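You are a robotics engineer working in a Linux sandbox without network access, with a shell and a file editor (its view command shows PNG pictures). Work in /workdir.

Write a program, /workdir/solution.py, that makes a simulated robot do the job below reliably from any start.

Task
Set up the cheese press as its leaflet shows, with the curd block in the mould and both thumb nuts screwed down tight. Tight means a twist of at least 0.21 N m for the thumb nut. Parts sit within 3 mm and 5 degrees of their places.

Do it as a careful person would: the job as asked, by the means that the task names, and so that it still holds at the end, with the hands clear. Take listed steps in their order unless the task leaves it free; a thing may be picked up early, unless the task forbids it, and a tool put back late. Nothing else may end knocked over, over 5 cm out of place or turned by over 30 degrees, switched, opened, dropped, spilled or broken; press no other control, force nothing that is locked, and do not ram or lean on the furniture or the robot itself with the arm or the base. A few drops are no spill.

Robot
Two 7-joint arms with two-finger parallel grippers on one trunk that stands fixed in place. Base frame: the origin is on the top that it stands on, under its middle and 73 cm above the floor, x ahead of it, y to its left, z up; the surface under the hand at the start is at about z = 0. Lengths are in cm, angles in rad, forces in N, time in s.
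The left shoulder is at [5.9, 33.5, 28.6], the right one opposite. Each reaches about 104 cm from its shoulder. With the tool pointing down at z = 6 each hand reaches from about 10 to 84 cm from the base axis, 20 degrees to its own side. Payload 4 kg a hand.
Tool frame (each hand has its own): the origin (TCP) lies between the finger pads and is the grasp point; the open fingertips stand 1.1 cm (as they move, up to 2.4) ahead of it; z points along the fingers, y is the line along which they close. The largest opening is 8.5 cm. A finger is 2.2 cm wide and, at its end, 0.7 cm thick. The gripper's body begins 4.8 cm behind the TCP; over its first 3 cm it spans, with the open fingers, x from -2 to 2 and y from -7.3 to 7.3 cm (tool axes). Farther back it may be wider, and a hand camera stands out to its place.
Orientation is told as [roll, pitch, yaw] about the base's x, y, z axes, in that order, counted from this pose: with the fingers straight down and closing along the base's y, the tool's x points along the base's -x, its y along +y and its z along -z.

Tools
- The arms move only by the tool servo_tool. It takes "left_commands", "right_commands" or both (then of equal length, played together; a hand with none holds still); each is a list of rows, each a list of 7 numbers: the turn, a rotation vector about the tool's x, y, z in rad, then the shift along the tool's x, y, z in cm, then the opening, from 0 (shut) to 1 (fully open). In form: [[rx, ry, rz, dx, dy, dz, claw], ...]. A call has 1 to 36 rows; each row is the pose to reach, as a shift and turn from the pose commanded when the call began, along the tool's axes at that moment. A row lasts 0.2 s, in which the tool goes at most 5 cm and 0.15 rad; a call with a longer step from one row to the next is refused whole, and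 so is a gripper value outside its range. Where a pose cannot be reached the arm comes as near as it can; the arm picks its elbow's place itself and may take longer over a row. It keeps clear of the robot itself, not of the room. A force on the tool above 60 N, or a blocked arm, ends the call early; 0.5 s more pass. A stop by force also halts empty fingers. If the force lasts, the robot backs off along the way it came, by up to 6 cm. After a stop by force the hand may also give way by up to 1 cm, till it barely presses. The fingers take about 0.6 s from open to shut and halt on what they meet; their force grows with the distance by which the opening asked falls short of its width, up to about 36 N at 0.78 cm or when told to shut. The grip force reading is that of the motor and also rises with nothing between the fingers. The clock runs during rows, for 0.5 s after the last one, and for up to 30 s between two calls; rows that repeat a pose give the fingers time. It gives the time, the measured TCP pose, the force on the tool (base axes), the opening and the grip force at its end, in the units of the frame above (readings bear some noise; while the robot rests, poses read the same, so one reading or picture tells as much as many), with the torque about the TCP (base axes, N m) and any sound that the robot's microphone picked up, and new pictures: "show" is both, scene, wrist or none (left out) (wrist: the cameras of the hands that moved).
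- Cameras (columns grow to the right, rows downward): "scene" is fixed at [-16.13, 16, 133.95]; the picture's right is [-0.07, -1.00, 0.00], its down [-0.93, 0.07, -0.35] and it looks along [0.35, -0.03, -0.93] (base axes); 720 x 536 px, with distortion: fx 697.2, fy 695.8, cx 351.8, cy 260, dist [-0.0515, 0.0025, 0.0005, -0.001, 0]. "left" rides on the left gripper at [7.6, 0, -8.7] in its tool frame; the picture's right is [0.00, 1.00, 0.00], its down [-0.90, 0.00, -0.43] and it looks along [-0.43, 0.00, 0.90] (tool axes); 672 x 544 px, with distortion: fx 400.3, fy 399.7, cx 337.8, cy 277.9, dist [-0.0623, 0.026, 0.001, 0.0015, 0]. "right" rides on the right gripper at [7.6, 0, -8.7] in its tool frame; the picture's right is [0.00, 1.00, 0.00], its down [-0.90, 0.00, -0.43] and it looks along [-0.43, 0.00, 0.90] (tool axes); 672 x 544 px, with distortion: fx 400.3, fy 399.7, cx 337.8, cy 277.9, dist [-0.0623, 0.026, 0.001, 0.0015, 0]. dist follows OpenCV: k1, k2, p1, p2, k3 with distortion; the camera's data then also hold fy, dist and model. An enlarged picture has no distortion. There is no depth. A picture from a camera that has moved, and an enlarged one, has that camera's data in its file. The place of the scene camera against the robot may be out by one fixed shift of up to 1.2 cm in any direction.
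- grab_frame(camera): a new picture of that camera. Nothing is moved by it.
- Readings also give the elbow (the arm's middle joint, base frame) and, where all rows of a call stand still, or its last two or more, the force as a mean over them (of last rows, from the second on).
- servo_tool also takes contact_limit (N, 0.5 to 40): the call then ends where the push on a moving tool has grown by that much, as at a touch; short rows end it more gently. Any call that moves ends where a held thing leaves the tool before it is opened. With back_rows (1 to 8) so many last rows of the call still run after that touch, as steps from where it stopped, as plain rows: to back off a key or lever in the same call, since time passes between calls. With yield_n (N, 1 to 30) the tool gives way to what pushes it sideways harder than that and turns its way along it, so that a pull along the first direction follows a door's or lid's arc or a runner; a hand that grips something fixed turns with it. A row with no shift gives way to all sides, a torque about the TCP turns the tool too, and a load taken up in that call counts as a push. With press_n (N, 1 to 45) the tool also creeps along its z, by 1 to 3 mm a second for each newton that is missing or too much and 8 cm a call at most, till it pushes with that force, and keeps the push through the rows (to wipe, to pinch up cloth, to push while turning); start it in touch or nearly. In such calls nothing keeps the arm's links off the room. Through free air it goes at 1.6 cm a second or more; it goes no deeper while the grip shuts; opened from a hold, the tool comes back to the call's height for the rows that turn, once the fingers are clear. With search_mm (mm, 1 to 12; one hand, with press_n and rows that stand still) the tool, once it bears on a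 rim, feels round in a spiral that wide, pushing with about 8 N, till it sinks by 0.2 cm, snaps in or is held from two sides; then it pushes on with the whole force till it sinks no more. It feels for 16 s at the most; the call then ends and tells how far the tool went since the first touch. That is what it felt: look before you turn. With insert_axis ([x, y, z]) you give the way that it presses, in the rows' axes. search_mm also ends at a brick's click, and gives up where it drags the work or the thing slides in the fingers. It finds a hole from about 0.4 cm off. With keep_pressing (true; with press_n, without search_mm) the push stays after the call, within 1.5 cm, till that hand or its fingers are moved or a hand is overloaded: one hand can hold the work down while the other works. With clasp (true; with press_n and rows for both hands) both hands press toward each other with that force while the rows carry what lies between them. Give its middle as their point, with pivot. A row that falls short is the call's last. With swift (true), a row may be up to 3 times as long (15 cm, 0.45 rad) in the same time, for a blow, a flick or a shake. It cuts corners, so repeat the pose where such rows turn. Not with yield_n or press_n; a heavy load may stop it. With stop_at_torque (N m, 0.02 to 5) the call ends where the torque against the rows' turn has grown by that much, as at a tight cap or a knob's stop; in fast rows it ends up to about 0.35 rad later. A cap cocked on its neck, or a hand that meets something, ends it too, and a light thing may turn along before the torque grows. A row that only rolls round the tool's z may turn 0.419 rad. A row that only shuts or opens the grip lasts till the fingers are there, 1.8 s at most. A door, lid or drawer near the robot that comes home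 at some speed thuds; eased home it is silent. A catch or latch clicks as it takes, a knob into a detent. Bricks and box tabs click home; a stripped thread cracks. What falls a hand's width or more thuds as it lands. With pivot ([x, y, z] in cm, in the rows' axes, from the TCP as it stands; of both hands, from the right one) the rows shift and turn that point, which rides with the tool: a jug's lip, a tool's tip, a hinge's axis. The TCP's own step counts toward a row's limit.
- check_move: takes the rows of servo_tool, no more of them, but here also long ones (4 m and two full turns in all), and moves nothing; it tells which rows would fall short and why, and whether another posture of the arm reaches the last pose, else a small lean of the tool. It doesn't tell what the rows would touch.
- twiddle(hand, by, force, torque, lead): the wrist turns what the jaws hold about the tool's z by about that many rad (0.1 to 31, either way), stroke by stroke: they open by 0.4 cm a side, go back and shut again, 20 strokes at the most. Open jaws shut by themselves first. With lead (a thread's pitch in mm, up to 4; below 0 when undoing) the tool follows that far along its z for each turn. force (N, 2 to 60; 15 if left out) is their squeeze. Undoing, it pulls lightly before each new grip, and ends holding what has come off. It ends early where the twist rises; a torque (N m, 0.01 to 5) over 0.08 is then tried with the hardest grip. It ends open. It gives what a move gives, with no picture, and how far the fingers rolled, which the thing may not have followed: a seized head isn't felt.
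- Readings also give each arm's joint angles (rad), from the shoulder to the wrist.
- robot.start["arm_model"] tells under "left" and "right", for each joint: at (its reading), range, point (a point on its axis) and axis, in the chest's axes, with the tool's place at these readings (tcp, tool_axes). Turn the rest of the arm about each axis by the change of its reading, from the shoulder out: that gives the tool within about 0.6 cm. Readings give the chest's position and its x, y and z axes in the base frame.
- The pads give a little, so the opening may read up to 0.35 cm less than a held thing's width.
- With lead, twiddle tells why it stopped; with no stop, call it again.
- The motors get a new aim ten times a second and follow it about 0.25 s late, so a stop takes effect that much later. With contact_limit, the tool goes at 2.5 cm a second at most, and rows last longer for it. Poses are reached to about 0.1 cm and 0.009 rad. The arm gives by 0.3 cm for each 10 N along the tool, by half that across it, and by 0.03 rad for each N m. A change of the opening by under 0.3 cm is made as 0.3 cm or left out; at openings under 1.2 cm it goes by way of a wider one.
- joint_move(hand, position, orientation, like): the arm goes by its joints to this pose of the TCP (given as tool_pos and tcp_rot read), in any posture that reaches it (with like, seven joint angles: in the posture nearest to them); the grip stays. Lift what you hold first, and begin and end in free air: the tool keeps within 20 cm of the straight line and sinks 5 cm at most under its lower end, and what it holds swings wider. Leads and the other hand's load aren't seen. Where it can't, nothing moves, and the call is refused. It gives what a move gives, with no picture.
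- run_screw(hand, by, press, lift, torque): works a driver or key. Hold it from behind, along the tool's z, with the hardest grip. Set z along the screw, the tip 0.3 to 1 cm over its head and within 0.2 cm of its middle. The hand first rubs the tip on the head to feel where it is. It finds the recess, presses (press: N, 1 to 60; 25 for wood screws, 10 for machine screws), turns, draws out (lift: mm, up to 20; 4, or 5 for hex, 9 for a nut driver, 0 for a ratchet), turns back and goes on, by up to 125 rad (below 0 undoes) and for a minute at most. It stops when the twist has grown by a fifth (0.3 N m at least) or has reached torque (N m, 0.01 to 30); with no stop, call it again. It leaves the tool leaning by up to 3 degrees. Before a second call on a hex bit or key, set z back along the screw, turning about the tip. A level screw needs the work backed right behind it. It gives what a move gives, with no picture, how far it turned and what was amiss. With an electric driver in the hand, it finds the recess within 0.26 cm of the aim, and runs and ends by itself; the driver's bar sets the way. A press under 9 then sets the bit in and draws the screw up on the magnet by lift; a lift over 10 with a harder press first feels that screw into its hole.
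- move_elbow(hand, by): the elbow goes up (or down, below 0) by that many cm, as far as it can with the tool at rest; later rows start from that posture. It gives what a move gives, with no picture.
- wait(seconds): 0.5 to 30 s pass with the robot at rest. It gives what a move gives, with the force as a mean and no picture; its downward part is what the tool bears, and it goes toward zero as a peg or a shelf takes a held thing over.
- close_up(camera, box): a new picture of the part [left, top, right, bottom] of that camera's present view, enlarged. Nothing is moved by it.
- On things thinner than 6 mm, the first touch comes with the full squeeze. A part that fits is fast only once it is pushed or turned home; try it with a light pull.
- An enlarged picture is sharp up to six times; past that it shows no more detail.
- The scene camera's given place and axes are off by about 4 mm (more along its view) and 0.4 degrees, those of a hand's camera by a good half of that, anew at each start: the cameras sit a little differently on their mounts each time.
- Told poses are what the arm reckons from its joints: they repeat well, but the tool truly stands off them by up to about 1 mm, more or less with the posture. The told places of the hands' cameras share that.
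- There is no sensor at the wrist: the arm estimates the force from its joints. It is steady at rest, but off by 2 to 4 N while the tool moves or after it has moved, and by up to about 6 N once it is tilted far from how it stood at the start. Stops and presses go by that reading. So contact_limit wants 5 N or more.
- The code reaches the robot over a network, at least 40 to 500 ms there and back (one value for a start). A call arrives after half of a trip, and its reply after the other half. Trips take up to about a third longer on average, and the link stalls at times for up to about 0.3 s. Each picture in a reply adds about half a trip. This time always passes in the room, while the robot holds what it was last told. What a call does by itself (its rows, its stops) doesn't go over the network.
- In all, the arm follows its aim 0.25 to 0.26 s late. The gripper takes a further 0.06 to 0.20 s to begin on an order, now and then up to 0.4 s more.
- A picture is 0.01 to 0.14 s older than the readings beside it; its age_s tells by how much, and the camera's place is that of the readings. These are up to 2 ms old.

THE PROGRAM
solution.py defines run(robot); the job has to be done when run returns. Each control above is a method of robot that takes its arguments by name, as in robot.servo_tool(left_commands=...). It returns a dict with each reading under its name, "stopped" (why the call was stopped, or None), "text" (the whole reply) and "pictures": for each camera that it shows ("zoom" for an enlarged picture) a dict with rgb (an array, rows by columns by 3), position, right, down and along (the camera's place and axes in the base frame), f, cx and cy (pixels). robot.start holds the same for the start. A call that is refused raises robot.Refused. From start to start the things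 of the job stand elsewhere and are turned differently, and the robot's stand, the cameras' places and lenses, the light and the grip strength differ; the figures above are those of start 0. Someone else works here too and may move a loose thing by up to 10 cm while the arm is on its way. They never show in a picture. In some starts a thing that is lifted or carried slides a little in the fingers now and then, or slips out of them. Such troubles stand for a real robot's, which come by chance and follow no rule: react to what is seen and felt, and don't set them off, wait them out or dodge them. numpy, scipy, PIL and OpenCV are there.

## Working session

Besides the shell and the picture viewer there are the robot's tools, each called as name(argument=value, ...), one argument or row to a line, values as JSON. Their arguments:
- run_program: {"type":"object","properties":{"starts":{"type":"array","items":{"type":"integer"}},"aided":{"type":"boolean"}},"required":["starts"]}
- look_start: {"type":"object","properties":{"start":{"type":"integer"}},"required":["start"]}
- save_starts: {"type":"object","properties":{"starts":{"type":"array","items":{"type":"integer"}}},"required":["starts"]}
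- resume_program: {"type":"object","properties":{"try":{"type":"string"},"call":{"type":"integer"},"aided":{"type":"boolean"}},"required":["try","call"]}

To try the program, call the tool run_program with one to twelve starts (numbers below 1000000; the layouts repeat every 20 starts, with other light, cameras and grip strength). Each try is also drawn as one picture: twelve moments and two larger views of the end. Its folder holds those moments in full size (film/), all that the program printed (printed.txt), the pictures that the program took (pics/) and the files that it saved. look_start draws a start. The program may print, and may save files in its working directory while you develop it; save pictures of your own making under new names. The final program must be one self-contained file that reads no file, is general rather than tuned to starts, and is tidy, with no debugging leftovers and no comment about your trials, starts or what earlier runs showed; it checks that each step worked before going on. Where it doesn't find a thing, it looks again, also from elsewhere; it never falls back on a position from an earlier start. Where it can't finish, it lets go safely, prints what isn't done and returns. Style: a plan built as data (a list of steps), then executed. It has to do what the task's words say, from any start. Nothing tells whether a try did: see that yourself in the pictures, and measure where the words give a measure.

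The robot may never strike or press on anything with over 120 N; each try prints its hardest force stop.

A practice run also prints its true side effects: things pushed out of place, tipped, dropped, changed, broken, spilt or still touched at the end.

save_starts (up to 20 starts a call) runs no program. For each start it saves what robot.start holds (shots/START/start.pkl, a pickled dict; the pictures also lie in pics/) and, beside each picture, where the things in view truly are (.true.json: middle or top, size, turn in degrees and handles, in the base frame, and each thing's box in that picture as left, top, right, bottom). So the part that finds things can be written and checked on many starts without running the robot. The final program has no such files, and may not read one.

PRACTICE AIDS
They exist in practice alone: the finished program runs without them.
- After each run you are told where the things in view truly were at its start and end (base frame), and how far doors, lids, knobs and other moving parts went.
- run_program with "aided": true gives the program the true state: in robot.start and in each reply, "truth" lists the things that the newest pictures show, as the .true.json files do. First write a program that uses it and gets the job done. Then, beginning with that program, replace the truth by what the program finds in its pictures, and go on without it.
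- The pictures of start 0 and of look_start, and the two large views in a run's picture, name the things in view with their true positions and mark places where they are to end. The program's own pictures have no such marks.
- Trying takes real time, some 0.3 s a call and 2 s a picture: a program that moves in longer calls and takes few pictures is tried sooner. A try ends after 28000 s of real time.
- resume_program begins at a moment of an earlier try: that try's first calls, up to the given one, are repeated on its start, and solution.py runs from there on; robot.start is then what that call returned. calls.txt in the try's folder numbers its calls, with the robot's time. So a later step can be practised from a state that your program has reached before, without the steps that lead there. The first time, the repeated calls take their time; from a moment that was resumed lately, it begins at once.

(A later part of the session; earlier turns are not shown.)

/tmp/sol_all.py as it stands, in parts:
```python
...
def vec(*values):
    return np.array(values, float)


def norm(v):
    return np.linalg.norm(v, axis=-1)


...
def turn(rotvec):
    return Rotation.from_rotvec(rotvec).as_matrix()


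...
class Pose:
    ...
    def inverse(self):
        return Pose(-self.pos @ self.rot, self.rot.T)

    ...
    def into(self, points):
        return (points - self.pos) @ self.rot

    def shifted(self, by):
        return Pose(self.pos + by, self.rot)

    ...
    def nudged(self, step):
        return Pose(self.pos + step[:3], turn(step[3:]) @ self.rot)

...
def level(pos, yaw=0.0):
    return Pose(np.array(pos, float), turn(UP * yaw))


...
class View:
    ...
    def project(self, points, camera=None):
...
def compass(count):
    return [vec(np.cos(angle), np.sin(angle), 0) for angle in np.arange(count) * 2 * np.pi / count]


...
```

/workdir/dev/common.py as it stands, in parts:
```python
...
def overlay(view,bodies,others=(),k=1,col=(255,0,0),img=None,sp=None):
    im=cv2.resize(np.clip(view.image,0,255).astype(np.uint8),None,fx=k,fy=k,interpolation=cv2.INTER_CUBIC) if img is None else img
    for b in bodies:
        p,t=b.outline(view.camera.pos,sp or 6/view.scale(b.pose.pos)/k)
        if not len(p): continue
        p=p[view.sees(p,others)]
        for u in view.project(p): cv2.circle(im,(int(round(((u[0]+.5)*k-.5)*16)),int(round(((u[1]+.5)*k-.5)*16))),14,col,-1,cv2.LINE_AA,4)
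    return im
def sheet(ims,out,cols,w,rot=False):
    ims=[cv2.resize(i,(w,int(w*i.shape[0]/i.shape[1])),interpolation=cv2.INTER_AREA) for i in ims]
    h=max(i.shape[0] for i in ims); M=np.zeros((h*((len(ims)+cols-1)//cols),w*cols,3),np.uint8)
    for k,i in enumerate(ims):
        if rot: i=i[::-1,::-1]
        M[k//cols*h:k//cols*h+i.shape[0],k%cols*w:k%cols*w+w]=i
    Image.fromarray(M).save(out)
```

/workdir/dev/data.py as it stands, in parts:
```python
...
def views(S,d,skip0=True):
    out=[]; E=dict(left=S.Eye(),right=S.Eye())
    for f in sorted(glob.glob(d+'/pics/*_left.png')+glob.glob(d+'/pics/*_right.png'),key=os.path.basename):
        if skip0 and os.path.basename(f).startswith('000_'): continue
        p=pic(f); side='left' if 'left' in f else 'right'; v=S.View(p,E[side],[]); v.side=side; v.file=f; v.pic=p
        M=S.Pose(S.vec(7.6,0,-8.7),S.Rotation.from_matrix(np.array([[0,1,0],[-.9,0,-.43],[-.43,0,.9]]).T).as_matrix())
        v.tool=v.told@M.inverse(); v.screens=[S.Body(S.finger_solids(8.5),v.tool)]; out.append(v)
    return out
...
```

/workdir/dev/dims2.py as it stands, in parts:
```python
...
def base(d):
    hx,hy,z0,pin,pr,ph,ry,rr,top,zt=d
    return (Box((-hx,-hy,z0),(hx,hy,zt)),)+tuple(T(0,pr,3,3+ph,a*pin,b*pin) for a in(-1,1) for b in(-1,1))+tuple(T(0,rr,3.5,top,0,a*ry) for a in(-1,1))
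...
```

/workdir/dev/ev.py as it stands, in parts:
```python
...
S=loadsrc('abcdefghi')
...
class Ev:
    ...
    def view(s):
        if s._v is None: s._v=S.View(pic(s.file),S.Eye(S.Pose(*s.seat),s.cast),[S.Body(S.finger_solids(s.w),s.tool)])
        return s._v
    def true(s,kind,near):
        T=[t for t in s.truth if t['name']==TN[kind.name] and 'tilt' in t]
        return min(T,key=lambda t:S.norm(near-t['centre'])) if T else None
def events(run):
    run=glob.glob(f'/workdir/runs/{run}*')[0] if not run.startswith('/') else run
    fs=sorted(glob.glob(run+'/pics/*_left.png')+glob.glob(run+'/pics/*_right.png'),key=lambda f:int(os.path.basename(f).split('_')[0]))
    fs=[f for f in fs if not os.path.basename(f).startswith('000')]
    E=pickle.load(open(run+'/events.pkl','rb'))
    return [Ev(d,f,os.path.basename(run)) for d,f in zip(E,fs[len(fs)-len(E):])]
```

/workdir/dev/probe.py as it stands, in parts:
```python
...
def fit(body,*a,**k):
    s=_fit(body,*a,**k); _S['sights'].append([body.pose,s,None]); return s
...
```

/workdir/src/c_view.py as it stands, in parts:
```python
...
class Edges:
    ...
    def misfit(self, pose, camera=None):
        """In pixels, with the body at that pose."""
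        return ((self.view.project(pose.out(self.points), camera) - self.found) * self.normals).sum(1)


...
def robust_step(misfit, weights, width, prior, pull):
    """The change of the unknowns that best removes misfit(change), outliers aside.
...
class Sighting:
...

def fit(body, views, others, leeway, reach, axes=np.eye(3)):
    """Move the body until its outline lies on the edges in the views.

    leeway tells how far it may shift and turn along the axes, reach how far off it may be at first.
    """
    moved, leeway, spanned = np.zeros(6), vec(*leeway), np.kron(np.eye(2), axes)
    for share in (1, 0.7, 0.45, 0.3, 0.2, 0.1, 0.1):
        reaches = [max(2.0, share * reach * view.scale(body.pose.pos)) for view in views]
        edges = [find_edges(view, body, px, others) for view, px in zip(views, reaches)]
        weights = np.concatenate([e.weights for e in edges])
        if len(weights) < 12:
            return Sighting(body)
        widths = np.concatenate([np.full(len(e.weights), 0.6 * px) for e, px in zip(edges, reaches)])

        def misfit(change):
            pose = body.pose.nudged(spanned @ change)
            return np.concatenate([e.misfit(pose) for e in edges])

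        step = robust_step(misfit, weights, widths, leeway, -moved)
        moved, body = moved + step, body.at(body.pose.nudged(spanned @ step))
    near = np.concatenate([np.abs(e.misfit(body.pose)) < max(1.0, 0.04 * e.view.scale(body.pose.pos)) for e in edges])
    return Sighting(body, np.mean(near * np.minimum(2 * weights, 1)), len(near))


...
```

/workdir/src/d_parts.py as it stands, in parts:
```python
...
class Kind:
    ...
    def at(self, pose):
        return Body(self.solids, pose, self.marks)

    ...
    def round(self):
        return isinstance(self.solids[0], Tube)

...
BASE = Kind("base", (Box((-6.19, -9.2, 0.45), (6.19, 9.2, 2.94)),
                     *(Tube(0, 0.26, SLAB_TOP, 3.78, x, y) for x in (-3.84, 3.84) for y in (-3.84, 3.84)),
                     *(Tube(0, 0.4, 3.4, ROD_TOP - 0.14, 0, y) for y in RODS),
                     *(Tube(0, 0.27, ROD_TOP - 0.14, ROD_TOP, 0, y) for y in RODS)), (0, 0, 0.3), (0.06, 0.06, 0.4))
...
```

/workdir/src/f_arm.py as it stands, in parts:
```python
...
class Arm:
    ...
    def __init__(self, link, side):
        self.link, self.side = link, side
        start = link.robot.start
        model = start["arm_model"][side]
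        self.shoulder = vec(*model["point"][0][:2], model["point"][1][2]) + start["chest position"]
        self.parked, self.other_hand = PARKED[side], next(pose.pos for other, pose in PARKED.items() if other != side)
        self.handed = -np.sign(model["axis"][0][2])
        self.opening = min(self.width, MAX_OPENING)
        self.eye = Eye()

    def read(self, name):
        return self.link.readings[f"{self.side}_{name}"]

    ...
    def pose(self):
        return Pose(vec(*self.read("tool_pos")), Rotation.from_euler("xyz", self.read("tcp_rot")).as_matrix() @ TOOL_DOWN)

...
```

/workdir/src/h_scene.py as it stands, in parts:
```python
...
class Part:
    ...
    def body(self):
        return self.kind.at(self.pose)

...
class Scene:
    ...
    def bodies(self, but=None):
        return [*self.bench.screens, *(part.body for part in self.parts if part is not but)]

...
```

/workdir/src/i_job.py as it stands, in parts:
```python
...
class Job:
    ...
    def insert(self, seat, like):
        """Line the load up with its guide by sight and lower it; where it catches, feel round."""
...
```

```bash
cd /workdir && cat > /tmp/a.py <<'E'
import sys; sys.path.insert(0,'/workdir/dev')
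from ev import *
E=events('022')
ims=[]
for e in E:
    if e.call in (205,210,222,223,227,234,255,262):
        print(e.call,e.by,e.side,e.w)
        k=S.COLLAR
        c=e.tool.pos
        t=e.true(k,c); 
        tp=S.Pose(np.array(t['centre'])-S.UP*0.6)
        v=e.view; K=4
        im=overlay(v,[k.at(tp)],k=K,col=(0,255,0))
        if e.load: im=overlay(v,[e.load.body],k=K,col=(255,0,0),img=im); print(' inhand',e.in_hand.pos.round(2),'true',e.tool.into(tp.pos).round(2))
        u=v.project(np.array(t['centre']))*K
        x,y=int(u[0]),int(u[1])
        ims.append(np.clip(im[max(0,y-260):y+260,max(0,x-300):x+300].astype(float)*1.5,0,255).astype(np.uint8))
sheet(ims,'/tmp/o.png',4,480)
E
python /tmp/a.py
```

```text
205 watch_load right 2.28
 inhand [0.44 0.   2.8 ] true [ 0.49 -0.03  2.79]
210 watch_load right 2.28
 inhand [0.38 0.01 2.8 ] true [0.45 0.04 2.77]
222 take left 4.08
227 watch_load left 2.4
 inhand [0.44 0.   2.8 ] true [ 0.42 -0.02  2.83]
234 watch_load left 2.4
 inhand [ 0.24 -0.03  3.12] true [ 0.51 -0.01  2.82]
255 watch_load left 2.4
 inhand [ 0.21 -0.07  3.12] true [ 0.41 -0.01  2.8 ]
262 watch_load left 2.4
 inhand [ 0.21 -0.06  3.12] true [0.49 0.02 2.85]
```

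View /tmp/o.png

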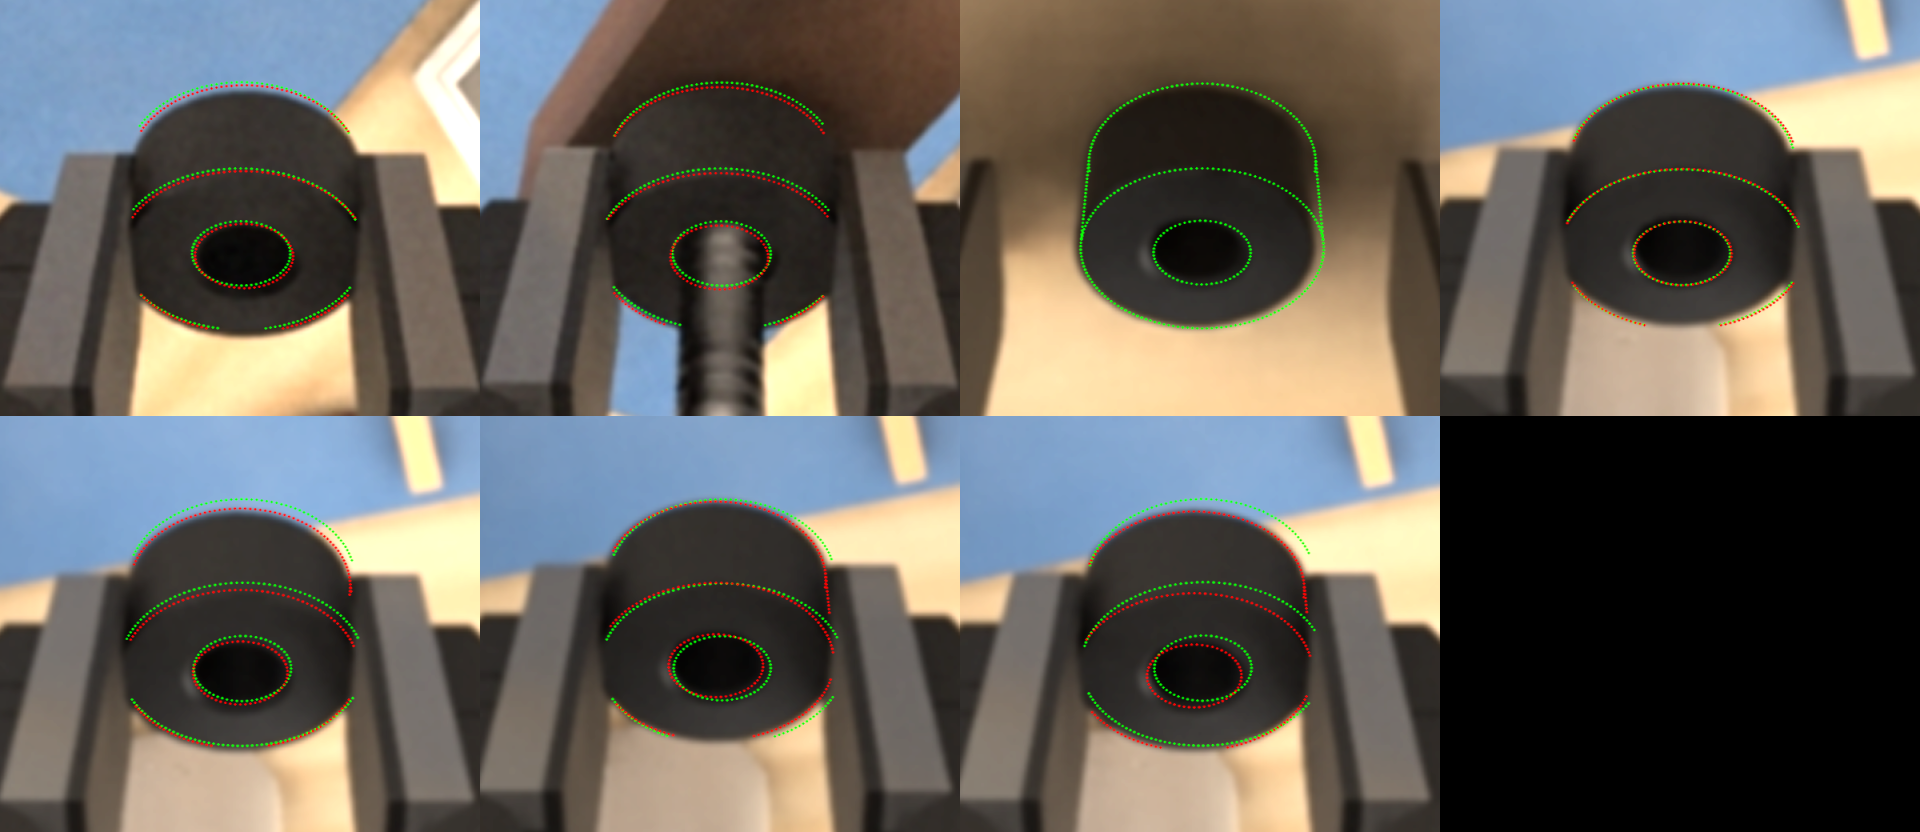

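```bash
cd /workdir && cat > /tmp/a.py <<'E'
import sys; sys.path.insert(0,'/workdir/dev')
from ev import *
E=events('022')
ims=[]
for e in E:
    if 225<e.call<312:
        t=e.true(S.BASE,e.tool.pos)
        print(e.call,e.by,e.side,t and (t['centre'],t['yaw'],t['tilt']),e.scene.base.pose.pos.round(2),round(np.degrees(e.scene.base.pose.yaw),1))
    if e.call in (248,255,262,273,275,277):
        ims.append(overlay(e.view,[e.scene.base.body],e.scene.bodies(but=e.scene.base)))
sheet(ims,'/tmp/o.png',3,640)
E
python /tmp/a.py; sed -n 255,262p runs/022_start0/calls.txt | cut -c1-200
```

```text
227 watch_load left ([40.5, 14.0, 10.3], -90.0, 0) [40.49 13.94  1.  ] -0.0
234 watch_load left ([40.5, 14.0, 10.3], -90.0, 0) [40.48 13.99  1.  ] -0.0
241 watch_load left ([40.5, 14.0, 10.3], -90.0, 0) [40.45 14.01  1.  ] -0.0
248 watch_load left ([40.5, 14.0, 10.3], -90.0, 0) [40.47 14.02  1.  ] -0.0
255 watch_load left ([40.5, 14.0, 10.3], -90.0, 0) [40.5  14.04  0.99] -0.0
262 watch_load left ([40.5, 14.0, 10.3], -90.0, 0) [40.68 13.98  0.99] -0.0
265 watch_load left ([40.5, 14.0, 10.3], -90.0, 0) [40.68 13.98  0.99] -0.0
276 look_over left ([40.5, 14.0, 10.3], -90.0, 0) [40.68 13.98  0.99] -0.0
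279 look_over left ([40.5, 14.0, 10.3], -90.0, 0) [40.68 13.98  0.99] -0.0
282 look_over left ([40.5, 14.0, 10.3], -90.0, 0) [40.68 13.98  0.99] -0.0
287 look_from left None [40.68 13.98  0.99] -0.0
289 look_from left ([40.5, 14.0, 10.3], -90.0, 0) [40.68 13.98  0.99] -0.0
293 look_from right None [40.68 13.98  0.99] -0.0
295 look_from right ([40.5, 14.0, 10.3], -90.0, 0) [40.68 13.98  0.99] -0.0
299 look_from left None [40.68 13.98  0.99] -0.0
301 look_from left ([40.5, 14.0, 10.3], -90.0, 0) [40.68 13.98  0.99] -0.0
305 look_from right None [40.68 13.98  0.99] -0.0
307 look_from right ([40.5, 14.0, 10.3], -90.0, 0) [40.68 13.98  0.99] -0.0
255 572.6 s grab_frame
256 574.4 s servo_tool
257 575.4 s servo_tool
258 580.0 s servo_tool
259 582.8 s servo_tool
260 583.9 s servo_tool
261 584.9 s servo_tool
262 585.0 s grab_frame
```

View /tmp/o.png

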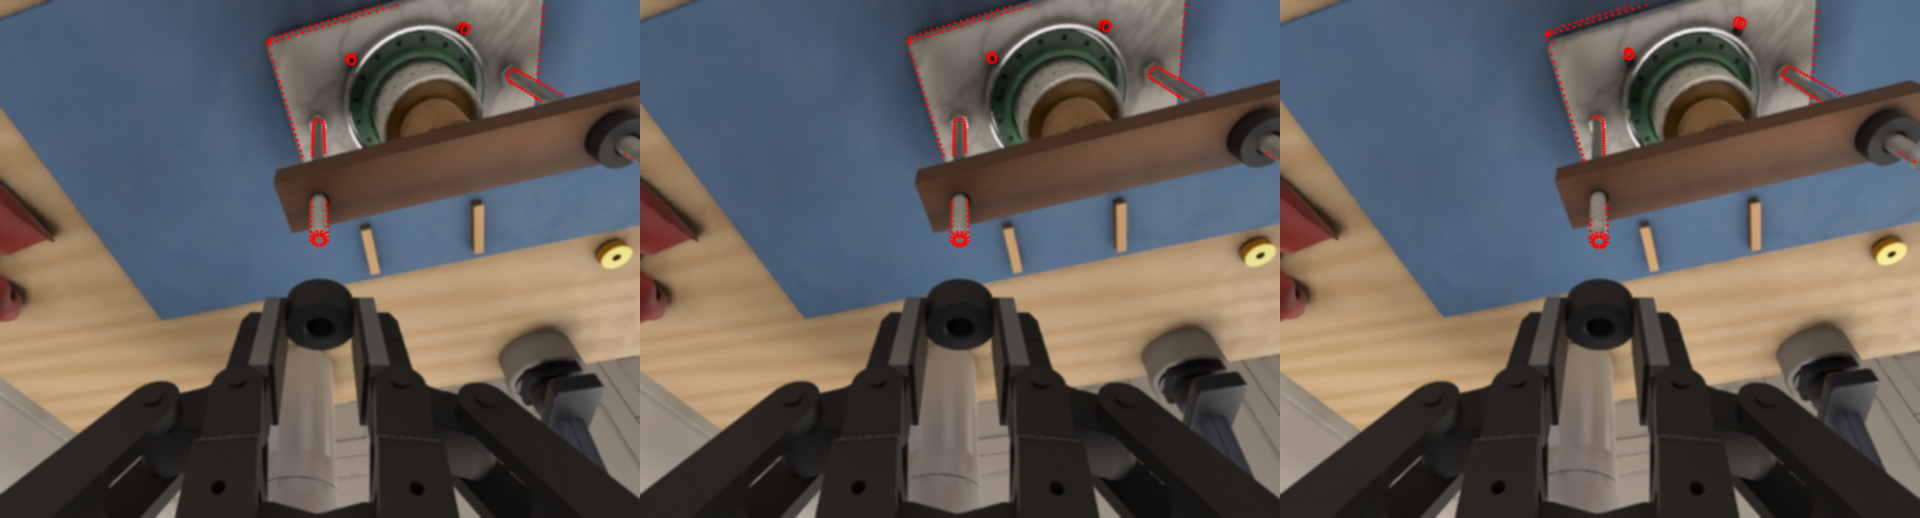

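```bash
cd /workdir && cat > /tmp/a.py <<'E'
import sys; sys.path.insert(0,'/workdir/dev')
from ev import *
E=events('022')
for e in E:
    if e.call in (241,248,255,262,265):
        d=json.load(open(e.file.replace('.png','.json')))
        print(e.call,os.path.basename(e.file),e.tool.pos.round(2),np.degrees(S.Rotation.from_matrix(e.tool.rot@S.TOOL_DOWN).as_euler('xyz')).round(2),d['position'],d['along'],d.get('age_s'), (e.tool.inverse()@e.view.told).pos.round(2))
        t=e.true(S.COLLAR,e.tool.pos); print('   ',t['centre'])
        for lee in (S.SETTLED,(1,1,1,.03,.03,.03)):
            s=S.fit(e.scene.base.body,[e.view],e.scene.bodies(but=e.scene.base),lee,0.9); print('    ',round(s.score,2),s.body.pose.pos.round(2),np.degrees(S.Rotation.from_matrix(s.body.pose.rot).as_rotvec()).round(2))
E
python /tmp/a.py; ls runs/022_start0; head -c 600 runs/022_start0/calls.txt
```

```text
241 277_left.png [40.93 21.05 26.68] [  0.63 -13.92 164.73] [49.99, 18.74, 33.29] [-0.6136, 0.1581, -0.7736] 0.031 [ 7.48 -0.06 -8.67]
    [40.7, 21.1, 24.4]
     0.76 [40.45 14.06  1.  ] [-0.04 -0.01 -0.03]
     0.78 [40.45 14.07  0.93] [ 0.08 -0.11 -0.07]
248 284_left.png [40.97 21.06 26.67] [  0.69 -13.52 165.13] [50.02, 18.85, 33.36] [-0.6107, 0.1513, -0.7773] 0.027 [ 7.49 -0.08 -8.68]
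    [40.8, 21.1, 24.4]
     0.75 [40.45 14.08  0.99] [-0.02 -0.01 -0.03]
     0.77 [40.44 14.09  0.94] [ 0.12 -0.01 -0.13]
255 291_left.png [41.07 21.04 26.72] [  0.4  -13.92 164.73] [50.13, 18.71, 33.35] [-0.6134, 0.1608, -0.7732] 0.039 [ 7.48 -0.08 -8.69]
    [40.8, 21.1, 24.5]
     0.7 [40.35 14.08  0.99] [-0.01 -0.   -0.03]
     0.71 [40.3  14.08  0.98] [ 0.25  1.09 -0.08]
262 299_left.png [41.2  21.01 27.39] [  0.8  -13.58 164.9 ] [50.24, 18.77, 34.04] [-0.6117, 0.1514, -0.7765] 0.029 [ 7.49 -0.07 -8.65]
    [41.0, 21.0, 25.1]
     0.36 [40.5  14.15  0.99] [-0.   -0.   -0.03]
     0.36 [40.52 14.16  0.97] [ 0.16  0.04 -0.35]
265 302_left.png [41.56 36.05  7.09] [  0.17 -13.81 165.13] [50.63, 33.73, 13.72] [-0.6123, 0.16, -0.7743] 0.041 [ 7.51 -0.06 -8.67]
    [41.3, 36.1, 4.8]
     0.01 [40.7  13.97  0.99] [-0.01 -0.   -0.03]
     0.05 [40.72 14.31  0.67] [-0.16 -0.12 -0.16]
calls.txt
events.pkl
film
film.png
log.txt
pics
printed.txt
solution.py
1 1.4 s servo_tool
2 12.6 s joint_move
3 13.6 s servo_tool
4 25.3 s joint_move
5 26.9 s servo_tool
6 27.0 s grab_frame
7 29.4 s servo_tool
8 29.6 s grab_frame
9 32.2 s servo_tool
10 34.1 s servo_tool
11 34.2 s grab_frame
12 36.7 s servo_tool
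13 36.8 s grab_frame
14 43.2 s servo_tool
15 44.2 s servo_tool
16 44.4 s grab_frame
17 48.7 s servo_tool
18 49.7 s servo_tool
19 49.9 s grab_frame
20 54.2 s servo_tool
21 55.2 s servo_tool
22 55.4 s grab_frame
23 62.4 s servo_tool
24 63.4 s servo_tool
25 67.8 s servo_tool
26 68.8 s servo_tool
27 68.9 s grab_frame
28 73.3 s servo_tool
29 74.3 s servo_tool
3
```

```bash
cd /workdir && cat > /tmp/a.py <<'E'
import sys; sys.path.insert(0,'/workdir/dev')
from ev import *
E=events('022')
ims=[]
for e in E:
    if e.call in (248,255,262):
        b=S.BASE.at(S.level((40.5,14,1)))
        im=overlay(e.view,[b]+[p.body for p in e.parts if p.seat],e.scene.bodies(but=e.scene.base)[:2],k=3)
        ims.append(im[:900,750:2016])
        print([ (t['name'],t['centre'],t['yaw'],t['tilt']) for t in e.truth if t['name'] in('cross bar','cheese press base','whey dish')])
sheet(ims,'/tmp/o.png',2,960)
E
python /tmp/a.py
```

```text
[('whey dish', [40.6, 14.0, 4.9], 30.0, 0), ('cross bar', [40.5, 13.9, 15.3], -90.0, 0), ('cheese press base', [40.5, 14.0, 10.3], -90.0, 0)]
[('whey dish', [40.6, 14.0, 4.9], 30.0, 0), ('cross bar', [40.5, 13.9, 15.3], -90.0, 0), ('cheese press base', [40.5, 14.0, 10.3], -90.0, 0)]
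[('whey dish', [40.6, 14.0, 4.9], 30.0, 0), ('cross bar', [40.5, 13.9, 15.3], -90.0, 0), ('cheese press base', [40.5, 14.0, 10.3], -90.0, 0)]
```

View /tmp/o.png

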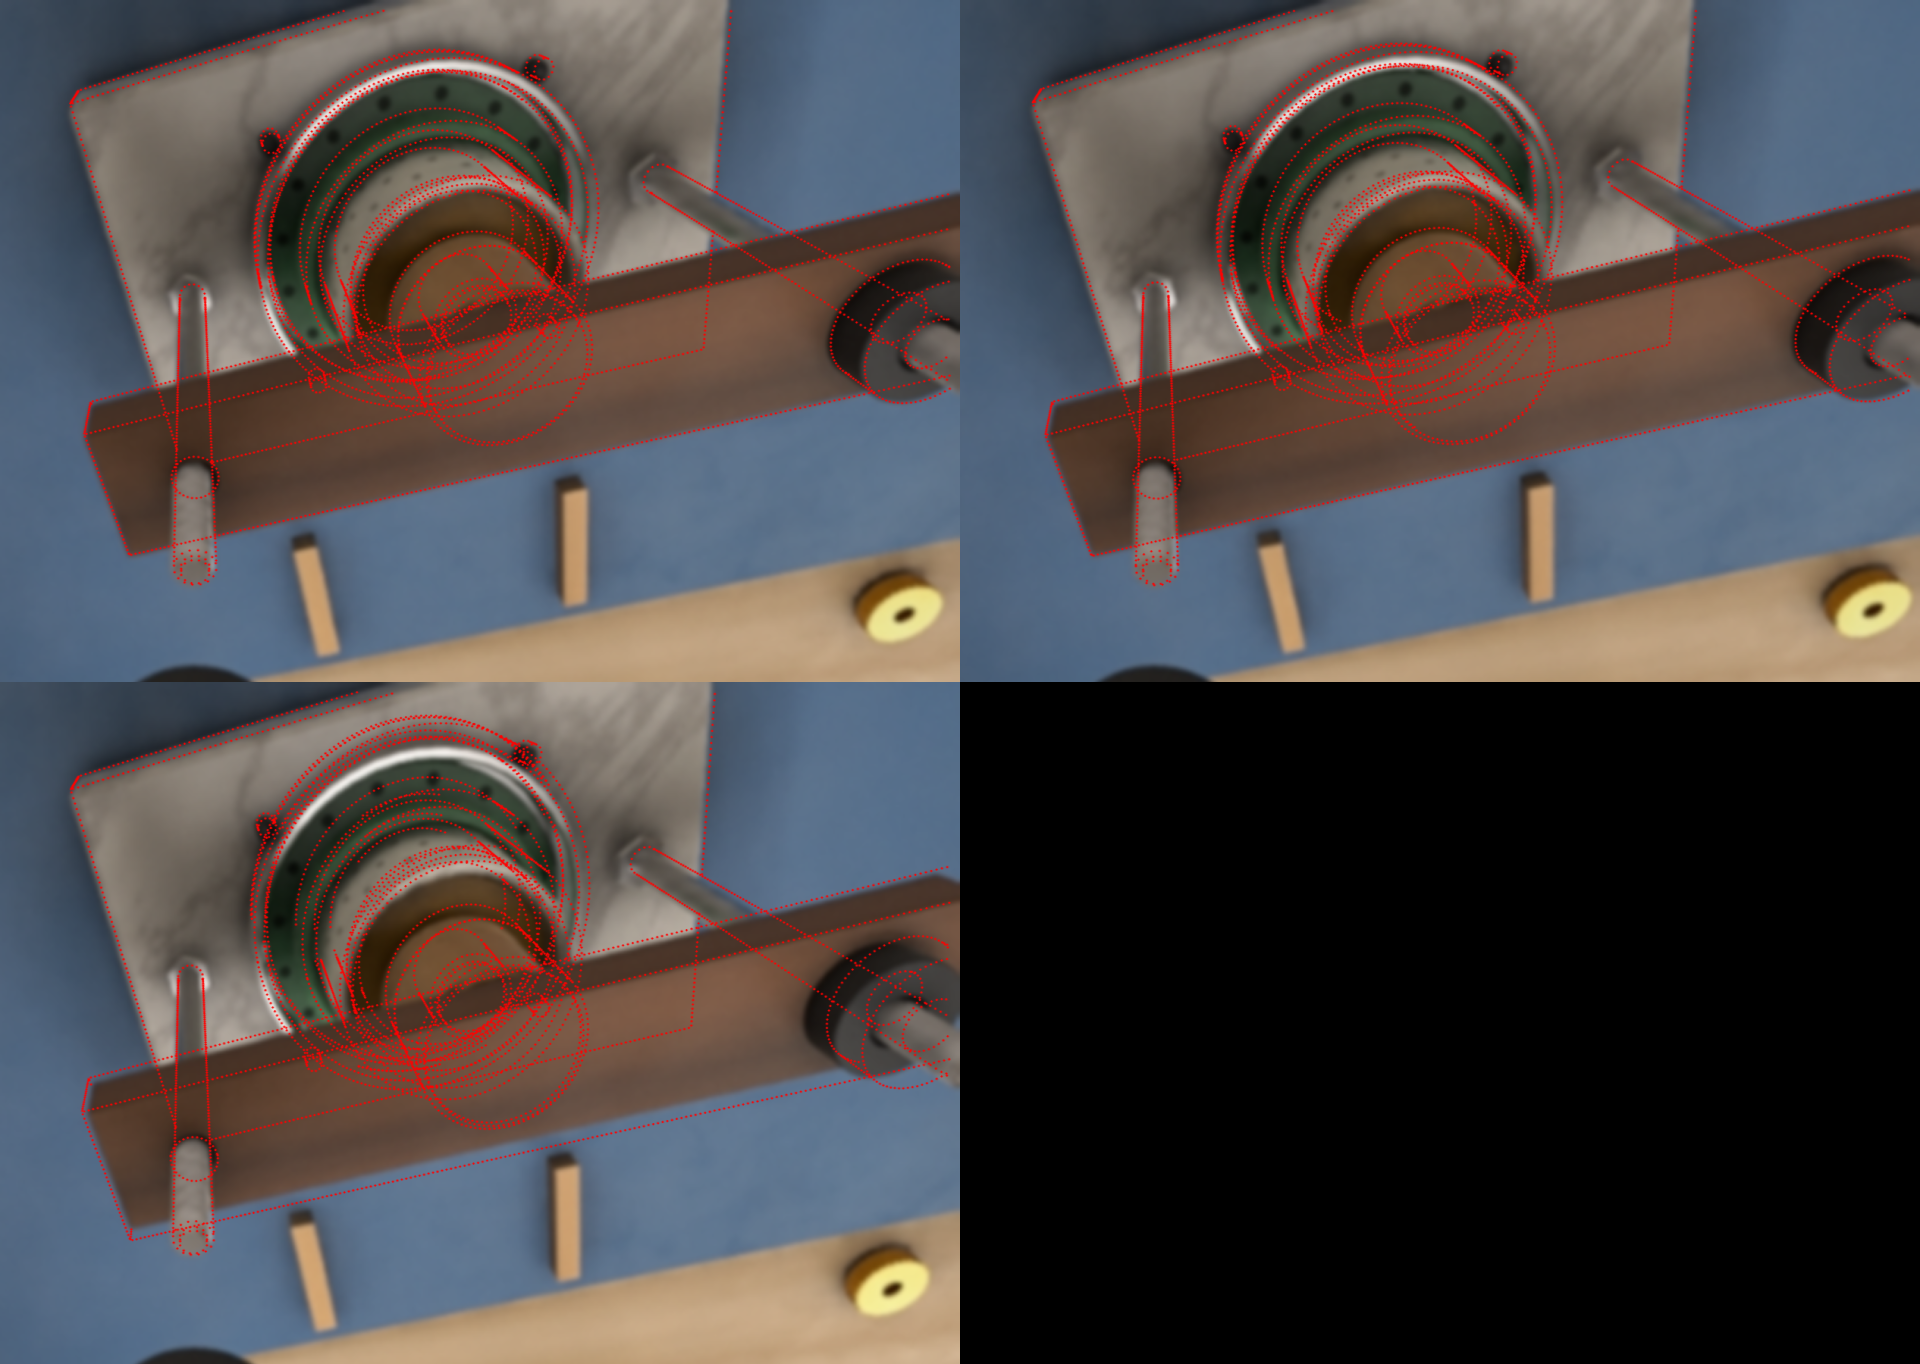

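```bash
cd /workdir && python - <<'E'
import re
def sub(f,a,b,c=1):
    s=open(f).read(); assert s.count(a)>=1,(f,a); open(f,'w').write(s.replace(a,b) if c==0 else s.replace(a,b,c))
sub('src/c_view.py','''def fit(body, views, others, leeway, reach, axes=np.eye(3)):
    """Move the body until its outline lies on the edges in the views.

    leeway tells how far it may shift and turn along the axes, reach how far off it may be at first.
    """
    moved, leeway, spanned = np.zeros(6), vec(*leeway), np.kron(np.eye(2), axes)
''','''def fit(body, views, others, leeway, reach, frame=None):
    """Move the body until its outline lies on the edges in the views.

    leeway tells how far it may shift along and turn about the frame's axes, reach how far off it may be at first.
    """
    frame = frame or Pose(body.pose.pos)
    moved, leeway, carried = np.zeros(6), vec(*leeway), frame.inverse() @ body.pose

    def placed(change):
        return frame @ Pose(change[:3], turn(change[3:])) @ carried

''')
sub('src/c_view.py','''            pose = body.pose.nudged(spanned @ change)
            return np.concatenate([e.misfit(pose) for e in edges])

        step = robust_step(misfit, weights, widths, leeway, -moved)
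        moved, body = moved + step, body.at(body.pose.nudged(spanned @ step))
''','''            pose = placed(moved + change)
            return np.concatenate([e.misfit(pose) for e in edges])

        moved = moved + robust_step(misfit, weights, widths, leeway, -moved)
        body = body.at(placed(moved))
''')
E
cat > /tmp/a.py <<'E'
import sys; sys.path.insert(0,'/workdir/dev')
from ev import *
import time
for run in ('019','020','022'):
  for e in events(run):
    if e.by in('watch_load','confirm','reach_nut') and e.call<270:
        t=e.true(S.BASE,e.tool.pos)
        if not t or S.norm(e.tool.pos[:2]-t['centre'][:2])>10: continue
        true=S.level((*t['centre'][:2],1.0),np.radians(t['yaw']+90))
        oth=e.scene.bodies(but=e.scene.base)
        out=[]
        for reach in (0.25,0.5):
            R=[]
            for off in [np.zeros(3)]+[0.15*w for w in S.compass(4)]:
                s=S.fit(S.BASE.at(true.shifted(off)),[e.view],oth,S.SETTLED,reach); R.append((s.score,S.norm((s.body.pose.pos-true.pos)[:2])))
            out.append(' '.join(f'{a:.2f}/{b:.2f}' for a,b in R))
        print(run,e.call,e.by[:4],e.side[0],s.extent,' | '.join(out))
E
python /tmp/a.py
```

```text
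019 49 watc l 228 0.85/0.04 0.85/0.04 0.50/0.21 0.85/0.04 0.85/0.04 | 0.85/0.04 0.85/0.04 0.85/0.04 0.85/0.04 0.85/0.04
019 53 watc l 199 0.79/0.04 0.79/0.04 0.43/0.20 0.79/0.04 0.79/0.04 | 0.79/0.04 0.79/0.04 0.79/0.04 0.79/0.04 0.79/0.04
019 56 conf l 311 0.89/0.03 0.89/0.03 0.59/0.21 0.89/0.03 0.88/0.03 | 0.88/0.03 0.89/0.03 0.88/0.03 0.88/0.03 0.88/0.03
019 93 watc r 248 0.78/0.11 0.78/0.11 0.78/0.11 0.77/0.11 0.54/0.14 | 0.78/0.11 0.78/0.11 0.78/0.11 0.78/0.11 0.77/0.11
019 97 watc r 260 0.73/0.10 0.73/0.10 0.73/0.10 0.74/0.10 0.51/0.20 | 0.73/0.10 0.73/0.10 0.73/0.10 0.73/0.10 0.73/0.10
019 100 conf r 411 0.75/0.10 0.75/0.10 0.75/0.10 0.75/0.10 0.42/0.16 | 0.75/0.10 0.75/0.10 0.75/0.10 0.75/0.10 0.75/0.10
019 112 watc r 291 0.82/0.12 0.82/0.12 0.81/0.12 0.82/0.12 0.46/0.13 | 0.83/0.12 0.83/0.12 0.82/0.12 0.83/0.12 0.83/0.12
019 116 watc r 263 0.75/0.09 0.75/0.09 0.75/0.09 0.75/0.09 0.51/0.15 | 0.75/0.09 0.75/0.09 0.75/0.09 0.75/0.09 0.75/0.09
019 119 conf r 393 0.70/0.12 0.70/0.12 0.70/0.12 0.70/0.12 0.40/0.18 | 0.70/0.12 0.70/0.12 0.70/0.12 0.71/0.12 0.70/0.12
019 131 watc r 308 0.74/0.12 0.75/0.12 0.73/0.12 0.73/0.11 0.40/0.14 | 0.73/0.12 0.75/0.12 0.73/0.12 0.72/0.11 0.73/0.11
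019 135 watc r 281 0.72/0.09 0.72/0.09 0.72/0.09 0.72/0.09 0.50/0.14 | 0.72/0.09 0.72/0.09 0.72/0.09 0.72/0.09 0.72/0.09
019 138 conf r 372 0.75/0.10 0.76/0.10 0.75/0.10 0.75/0.10 0.76/0.10 | 0.75/0.10 0.76/0.10 0.76/0.10 0.76/0.10 0.75/0.10
019 152 watc r 328 0.68/0.09 0.69/0.09 0.63/0.10 0.68/0.09 0.37/0.20 | 0.68/0.09 0.69/0.09 0.62/0.10 0.69/0.09 0.69/0.09
019 156 watc r 291 0.76/0.09 0.76/0.09 0.75/0.09 0.75/0.09 0.46/0.13 | 0.76/0.09 0.76/0.09 0.75/0.09 0.75/0.09 0.76/0.09
019 159 conf r 345 0.73/0.10 0.73/0.10 0.73/0.10 0.73/0.10 0.73/0.10 | 0.73/0.10 0.73/0.10 0.73/0.10 0.73/0.10 0.73/0.10
019 171 watc r 318 0.80/0.09 0.80/0.09 0.80/0.09 0.80/0.09 0.35/0.14 | 0.80/0.09 0.80/0.09 0.80/0.09 0.80/0.09 0.80/0.09
019 175 watc r 283 0.73/0.11 0.73/0.11 0.72/0.11 0.72/0.11 0.41/0.15 | 0.73/0.11 0.73/0.11 0.72/0.11 0.72/0.11 0.73/0.11
019 178 conf r 435 0.73/0.14 0.74/0.14 0.74/0.14 0.74/0.14 0.73/0.14 | 0.73/0.14 0.74/0.14 0.74/0.14 0.74/0.14 0.73/0.14
019 190 watc r 97 1.00/0.12 1.00/0.13 1.00/0.13 1.00/0.12 1.00/0.12 | 1.00/0.12 1.00/0.13 1.00/0.13 1.00/0.12 1.00/0.12
019 195 watc r 186 0.78/0.12 0.78/0.12 0.80/0.12 0.65/0.06 0.62/0.07 | 0.77/0.11 0.78/0.11 0.78/0.11 0.64/0.06 0.64/0.07
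019 198 conf r 259 0.75/0.11 0.75/0.11 0.76/0.11 0.75/0.11 0.76/0.10 | 0.76/0.11 0.75/0.11 0.75/0.11 0.75/0.11 0.76/0.10
019 212 watc r 170 0.62/0.17 0.62/0.17 0.62/0.17 0.61/0.17 0.61/0.17 | 0.62/0.17 0.62/0.17 0.62/0.17 0.62/0.17 0.61/0.16
019 247 watc r 198 0.69/0.11 0.68/0.11 0.68/0.11 0.68/0.11 0.68/0.11 | 0.68/0.11 0.68/0.11 0.69/0.11 0.66/0.10 0.67/0.10
020 49 watc l 230 0.84/0.05 0.83/0.05 0.47/0.20 0.84/0.05 0.83/0.05 | 0.84/0.05 0.83/0.05 0.84/0.05 0.84/0.05 0.84/0.05
020 53 watc l 197 0.77/0.06 0.77/0.06 0.48/0.19 0.77/0.06 0.77/0.06 | 0.77/0.06 0.77/0.06 0.77/0.06 0.77/0.06 0.77/0.06
020 56 conf l 291 0.86/0.03 0.86/0.03 0.56/0.22 0.86/0.03 0.86/0.03 | 0.87/0.03 0.87/0.03 0.87/0.03 0.86/0.03 0.86/0.03
020 70 watc r 254 0.83/0.12 0.84/0.12 0.84/0.12 0.84/0.12 0.44/0.14 | 0.83/0.12 0.84/0.12 0.84/0.12 0.83/0.12 0.84/0.12
020 74 watc r 276 0.82/0.12 0.82/0.12 0.82/0.12 0.82/0.12 0.49/0.08 | 0.82/0.12 0.82/0.12 0.82/0.12 0.82/0.12 0.82/0.12
020 77 conf r 433 0.79/0.10 0.79/0.10 0.79/0.10 0.78/0.10 0.79/0.10 | 0.79/0.10 0.80/0.10 0.79/0.10 0.79/0.10 0.79/0.10
020 89 watc r 293 0.77/0.08 0.76/0.08 0.76/0.08 0.77/0.08 0.45/0.15 | 0.79/0.08 0.78/0.08 0.78/0.08 0.79/0.08 0.79/0.08
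020 93 watc r 265 0.78/0.07 0.78/0.07 0.78/0.07 0.78/0.07 0.54/0.16 | 0.78/0.07 0.78/0.07 0.78/0.07 0.78/0.07 0.78/0.07
020 96 conf r 389 0.69/0.08 0.69/0.08 0.69/0.08 0.70/0.08 0.70/0.08 | 0.69/0.08 0.70/0.08 0.70/0.08 0.70/0.08 0.69/0.08
020 108 watc r 316 0.72/0.10 0.73/0.10 0.73/0.10 0.74/0.10 0.40/0.21 | 0.74/0.10 0.73/0.10 0.73/0.10 0.74/0.10 0.74/0.10
020 112 watc r 284 0.76/0.10 0.76/0.10 0.76/0.10 0.76/0.10 0.50/0.17 | 0.76/0.10 0.76/0.10 0.76/0.10 0.76/0.10 0.76/0.10
020 115 conf r 370 0.71/0.10 0.71/0.10 0.71/0.10 0.70/0.10 0.71/0.10 | 0.71/0.10 0.71/0.10 0.71/0.10 0.70/0.10 0.71/0.10
020 127 watc r 329 0.70/0.09 0.70/0.10 0.70/0.10 0.70/0.09 0.40/0.19 | 0.70/0.09 0.69/0.09 0.70/0.10 0.67/0.09 0.69/0.09
020 131 watc r 303 0.72/0.12 0.72/0.12 0.72/0.12 0.72/0.12 0.48/0.15 | 0.72/0.12 0.73/0.12 0.72/0.12 0.72/0.12 0.73/0.12
020 134 conf r 353 0.71/0.09 0.72/0.09 0.71/0.09 0.71/0.09 0.71/0.09 | 0.71/0.09 0.71/0.09 0.71/0.09 0.71/0.09 0.71/0.09
020 146 watc r 321 0.73/0.07 0.73/0.07 0.74/0.07 0.74/0.07 0.34/0.12 | 0.74/0.07 0.74/0.07 0.73/0.07 0.73/0.07 0.73/0.07
020 150 watc r 282 0.75/0.11 0.76/0.11 0.76/0.11 0.75/0.11 0.39/0.11 | 0.76/0.11 0.75/0.11 0.76/0.11 0.75/0.11 0.76/0.11
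020 153 conf r 434 0.69/0.14 0.69/0.14 0.69/0.14 0.70/0.14 0.69/0.14 | 0.69/0.14 0.69/0.14 0.69/0.14 0.69/0.14 0.69/0.14
020 165 watc r 96 1.00/0.12 1.00/0.12 1.00/0.13 1.00/0.12 1.00/0.12 | 1.00/0.12 1.00/0.12 1.00/0.13 1.00/0.12 1.00/0.12
020 170 watc r 177 0.80/0.11 0.80/0.11 0.80/0.11 0.80/0.11 0.65/0.11 | 0.80/0.11 0.80/0.11 0.80/0.11 0.80/0.11 0.65/0.11
020 173 conf r 254 0.75/0.13 0.75/0.13 0.75/0.13 0.75/0.13 0.75/0.13 | 0.75/0.13 0.75/0.13 0.75/0.13 0.75/0.13 0.75/0.13
020 187 watc r 169 0.63/0.13 0.63/0.14 0.63/0.14 0.57/0.13 0.62/0.13 | 0.63/0.13 0.63/0.14 0.63/0.14 0.60/0.13 0.62/0.13
020 194 watc r 170 0.62/0.15 0.62/0.15 0.63/0.15 0.58/0.14 0.61/0.14 | 0.62/0.15 0.61/0.15 0.63/0.15 0.61/0.14 0.61/0.14
020 199 watc r 177 0.51/0.14 0.51/0.14 0.51/0.14 0.51/0.14 0.52/0.14 | 0.51/0.14 0.51/0.14 0.51/0.14 0.51/0.14 0.51/0.14
020 202 conf r 228 0.58/0.06 0.58/0.06 0.62/0.13 0.57/0.06 0.58/0.06 | 0.58/0.06 0.58/0.06 0.57/0.06 0.57/0.06 0.59/0.06
020 235 watc l 254 0.74/0.05 0.74/0.05 0.74/0.05 0.74/0.05 0.74/0.05 | 0.74/0.05 0.74/0.05 0.74/0.05 0.74/0.05 0.74/0.05
020 240 watc l 265 0.74/0.05 0.74/0.05 0.74/0.05 0.74/0.05 0.74/0.05 | 0.74/0.05 0.74/0.05 0.74/0.05 0.74/0.05 0.74/0.05
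020 243 conf l 273 0.75/0.05 0.75/0.05 0.75/0.05 0.75/0.04 0.75/0.04 | 0.75/0.05 0.75/0.05 0.75/0.05 0.75/0.05 0.75/0.04
020 255 watc l 227 0.78/0.04 0.78/0.04 0.79/0.03 0.78/0.04 0.78/0.04 | 0.78/0.04 0.78/0.04 0.79/0.03 0.78/0.04 0.78/0.04
020 259 watc l 220 0.78/0.03 0.78/0.03 0.78/0.03 0.78/0.03 0.78/0.03 | 0.78/0.03 0.78/0.03 0.78/0.03 0.78/0.03 0.78/0.03
020 262 conf l 199 0.79/0.03 0.80/0.03 0.79/0.03 0.80/0.03 0.79/0.03 | 0.79/0.03 0.80/0.03 0.79/0.03 0.80/0.03 0.80/0.03
022 48 watc l 230 0.85/0.03 0.85/0.03 0.85/0.03 0.85/0.03 0.85/0.03 | 0.85/0.03 0.85/0.03 0.85/0.03 0.85/0.03 0.85/0.03
022 52 watc l 203 0.78/0.03 0.78/0.03 0.78/0.03 0.78/0.03 0.39/0.14 | 0.77/0.03 0.78/0.03 0.77/0.03 0.77/0.03 0.77/0.03
022 55 conf l 291 0.92/0.07 0.92/0.07 0.91/0.07 0.92/0.07 0.50/0.08 | 0.92/0.07 0.92/0.07 0.91/0.07 0.92/0.07 0.92/0.07
022 69 watc r 250 0.89/0.07 0.89/0.07 0.50/0.18 0.89/0.07 0.89/0.07 | 0.89/0.07 0.89/0.07 0.89/0.07 0.89/0.07 0.89/0.07
022 73 watc r 256 0.83/0.08 0.83/0.08 0.83/0.07 0.83/0.07 0.83/0.08 | 0.83/0.07 0.83/0.08 0.83/0.07 0.83/0.07 0.83/0.08
022 76 conf r 429 0.82/0.04 0.82/0.04 0.82/0.04 0.82/0.04 0.82/0.04 | 0.81/0.04 0.82/0.04 0.82/0.04 0.82/0.04 0.81/0.04
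022 91 watc r 306 0.88/0.06 0.88/0.06 0.88/0.06 0.88/0.06 0.88/0.06 | 0.88/0.06 0.88/0.06 0.88/0.06 0.88/0.06 0.87/0.06
022 95 watc r 266 0.89/0.07 0.89/0.07 0.89/0.07 0.89/0.07 0.89/0.07 | 0.89/0.07 0.89/0.07 0.89/0.07 0.89/0.07 0.89/0.07
022 98 conf r 390 0.86/0.07 0.87/0.07 0.87/0.07 0.87/0.07 0.87/0.07 | 0.86/0.07 0.86/0.07 0.87/0.07 0.87/0.07 0.86/0.07
022 110 watc r 305 0.85/0.06 0.85/0.06 0.85/0.06 0.86/0.06 0.85/0.06 | 0.85/0.06 0.85/0.06 0.86/0.06 0.86/0.06 0.85/0.06
022 114 watc r 284 0.90/0.06 0.90/0.06 0.90/0.05 0.90/0.06 0.90/0.06 | 0.90/0.06 0.90/0.06 0.90/0.05 0.90/0.06 0.90/0.06
022 117 conf r 371 0.88/0.06 0.88/0.06 0.88/0.06 0.88/0.06 0.88/0.06 | 0.88/0.06 0.88/0.06 0.88/0.06 0.88/0.06 0.88/0.06
022 129 watc r 328 0.82/0.08 0.81/0.08 0.42/0.11 0.82/0.08 0.81/0.08 | 0.81/0.08 0.82/0.08 0.81/0.08 0.81/0.08 0.81/0.08
022 133 watc r 295 0.89/0.06 0.89/0.06 0.89/0.06 0.89/0.06 0.89/0.06 | 0.89/0.06 0.89/0.06 0.89/0.06 0.89/0.06 0.89/0.06
022 136 conf r 347 0.87/0.06 0.87/0.06 0.87/0.06 0.87/0.06 0.87/0.06 | 0.87/0.06 0.87/0.06 0.87/0.06 0.87/0.06 0.87/0.06
022 167 watc r 115 0.75/0.04 0.75/0.04 0.75/0.04 0.75/0.04 0.75/0.04 | 0.75/0.04 0.75/0.04 0.75/0.04 0.75/0.04 0.75/0.04
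022 171 watc r 172 0.99/0.04 0.99/0.04 0.99/0.04 0.99/0.04 0.99/0.04 | 0.99/0.04 0.99/0.04 0.99/0.04 0.99/0.04 0.99/0.04
022 174 conf r 340 0.86/0.03 0.86/0.03 0.86/0.03 0.86/0.03 0.86/0.03 | 0.86/0.03 0.86/0.03 0.86/0.03 0.86/0.03 0.86/0.03
022 185 watc r 96 1.00/0.07 1.00/0.07 1.00/0.06 1.00/0.07 1.00/0.07 | 1.00/0.07 1.00/0.07 1.00/0.06 1.00/0.07 1.00/0.07
022 190 watc r 176 0.80/0.06 0.79/0.06 0.64/0.09 0.81/0.06 0.80/0.07 | 0.78/0.05 0.79/0.05 0.79/0.05 0.78/0.06 0.80/0.07
022 193 conf r 260 0.85/0.07 0.85/0.07 0.85/0.07 0.85/0.07 0.85/0.07 | 0.85/0.07 0.85/0.07 0.85/0.07 0.85/0.07 0.85/0.07
022 205 watc r 119 0.84/0.07 0.84/0.07 0.84/0.07 0.84/0.07 0.85/0.07 | 0.84/0.07 0.84/0.07 0.84/0.07 0.84/0.07 0.85/0.07
022 210 watc r 114 0.86/0.04 0.86/0.04 0.86/0.04 0.86/0.04 0.86/0.04 | 0.86/0.04 0.86/0.04 0.86/0.04 0.86/0.04 0.86/0.04
022 213 conf r 128 0.77/0.05 0.77/0.05 0.77/0.05 0.77/0.05 0.77/0.05 | 0.77/0.05 0.77/0.05 0.77/0.05 0.77/0.05 0.77/0.05
022 227 watc l 240 0.77/0.08 0.77/0.07 0.77/0.08 0.77/0.08 0.77/0.07 | 0.76/0.08 0.76/0.07 0.77/0.08 0.77/0.08 0.77/0.08
022 234 watc l 252 0.77/0.09 0.45/0.22 0.77/0.09 0.77/0.09 0.77/0.09 | 0.77/0.09 0.77/0.09 0.77/0.09 0.77/0.09 0.76/0.09
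022 241 watc l 249 0.77/0.08 0.78/0.08 0.77/0.08 0.78/0.08 0.77/0.08 | 0.77/0.08 0.78/0.08 0.77/0.08 0.77/0.08 0.78/0.08
022 248 watc l 255 0.78/0.09 0.78/0.09 0.78/0.09 0.78/0.09 0.78/0.09 | 0.78/0.09 0.78/0.09 0.78/0.09 0.78/0.09 0.78/0.09
022 255 watc l 254 0.78/0.08 0.78/0.08 0.78/0.08 0.78/0.08 0.78/0.08 | 0.78/0.08 0.78/0.08 0.78/0.08 0.78/0.08 0.78/0.08
022 262 watc l 255 0.80/0.09 0.80/0.09 0.79/0.09 0.80/0.09 0.80/0.09 | 0.80/0.09 0.80/0.09 0.79/0.09 0.80/0.09 0.80/0.09
```

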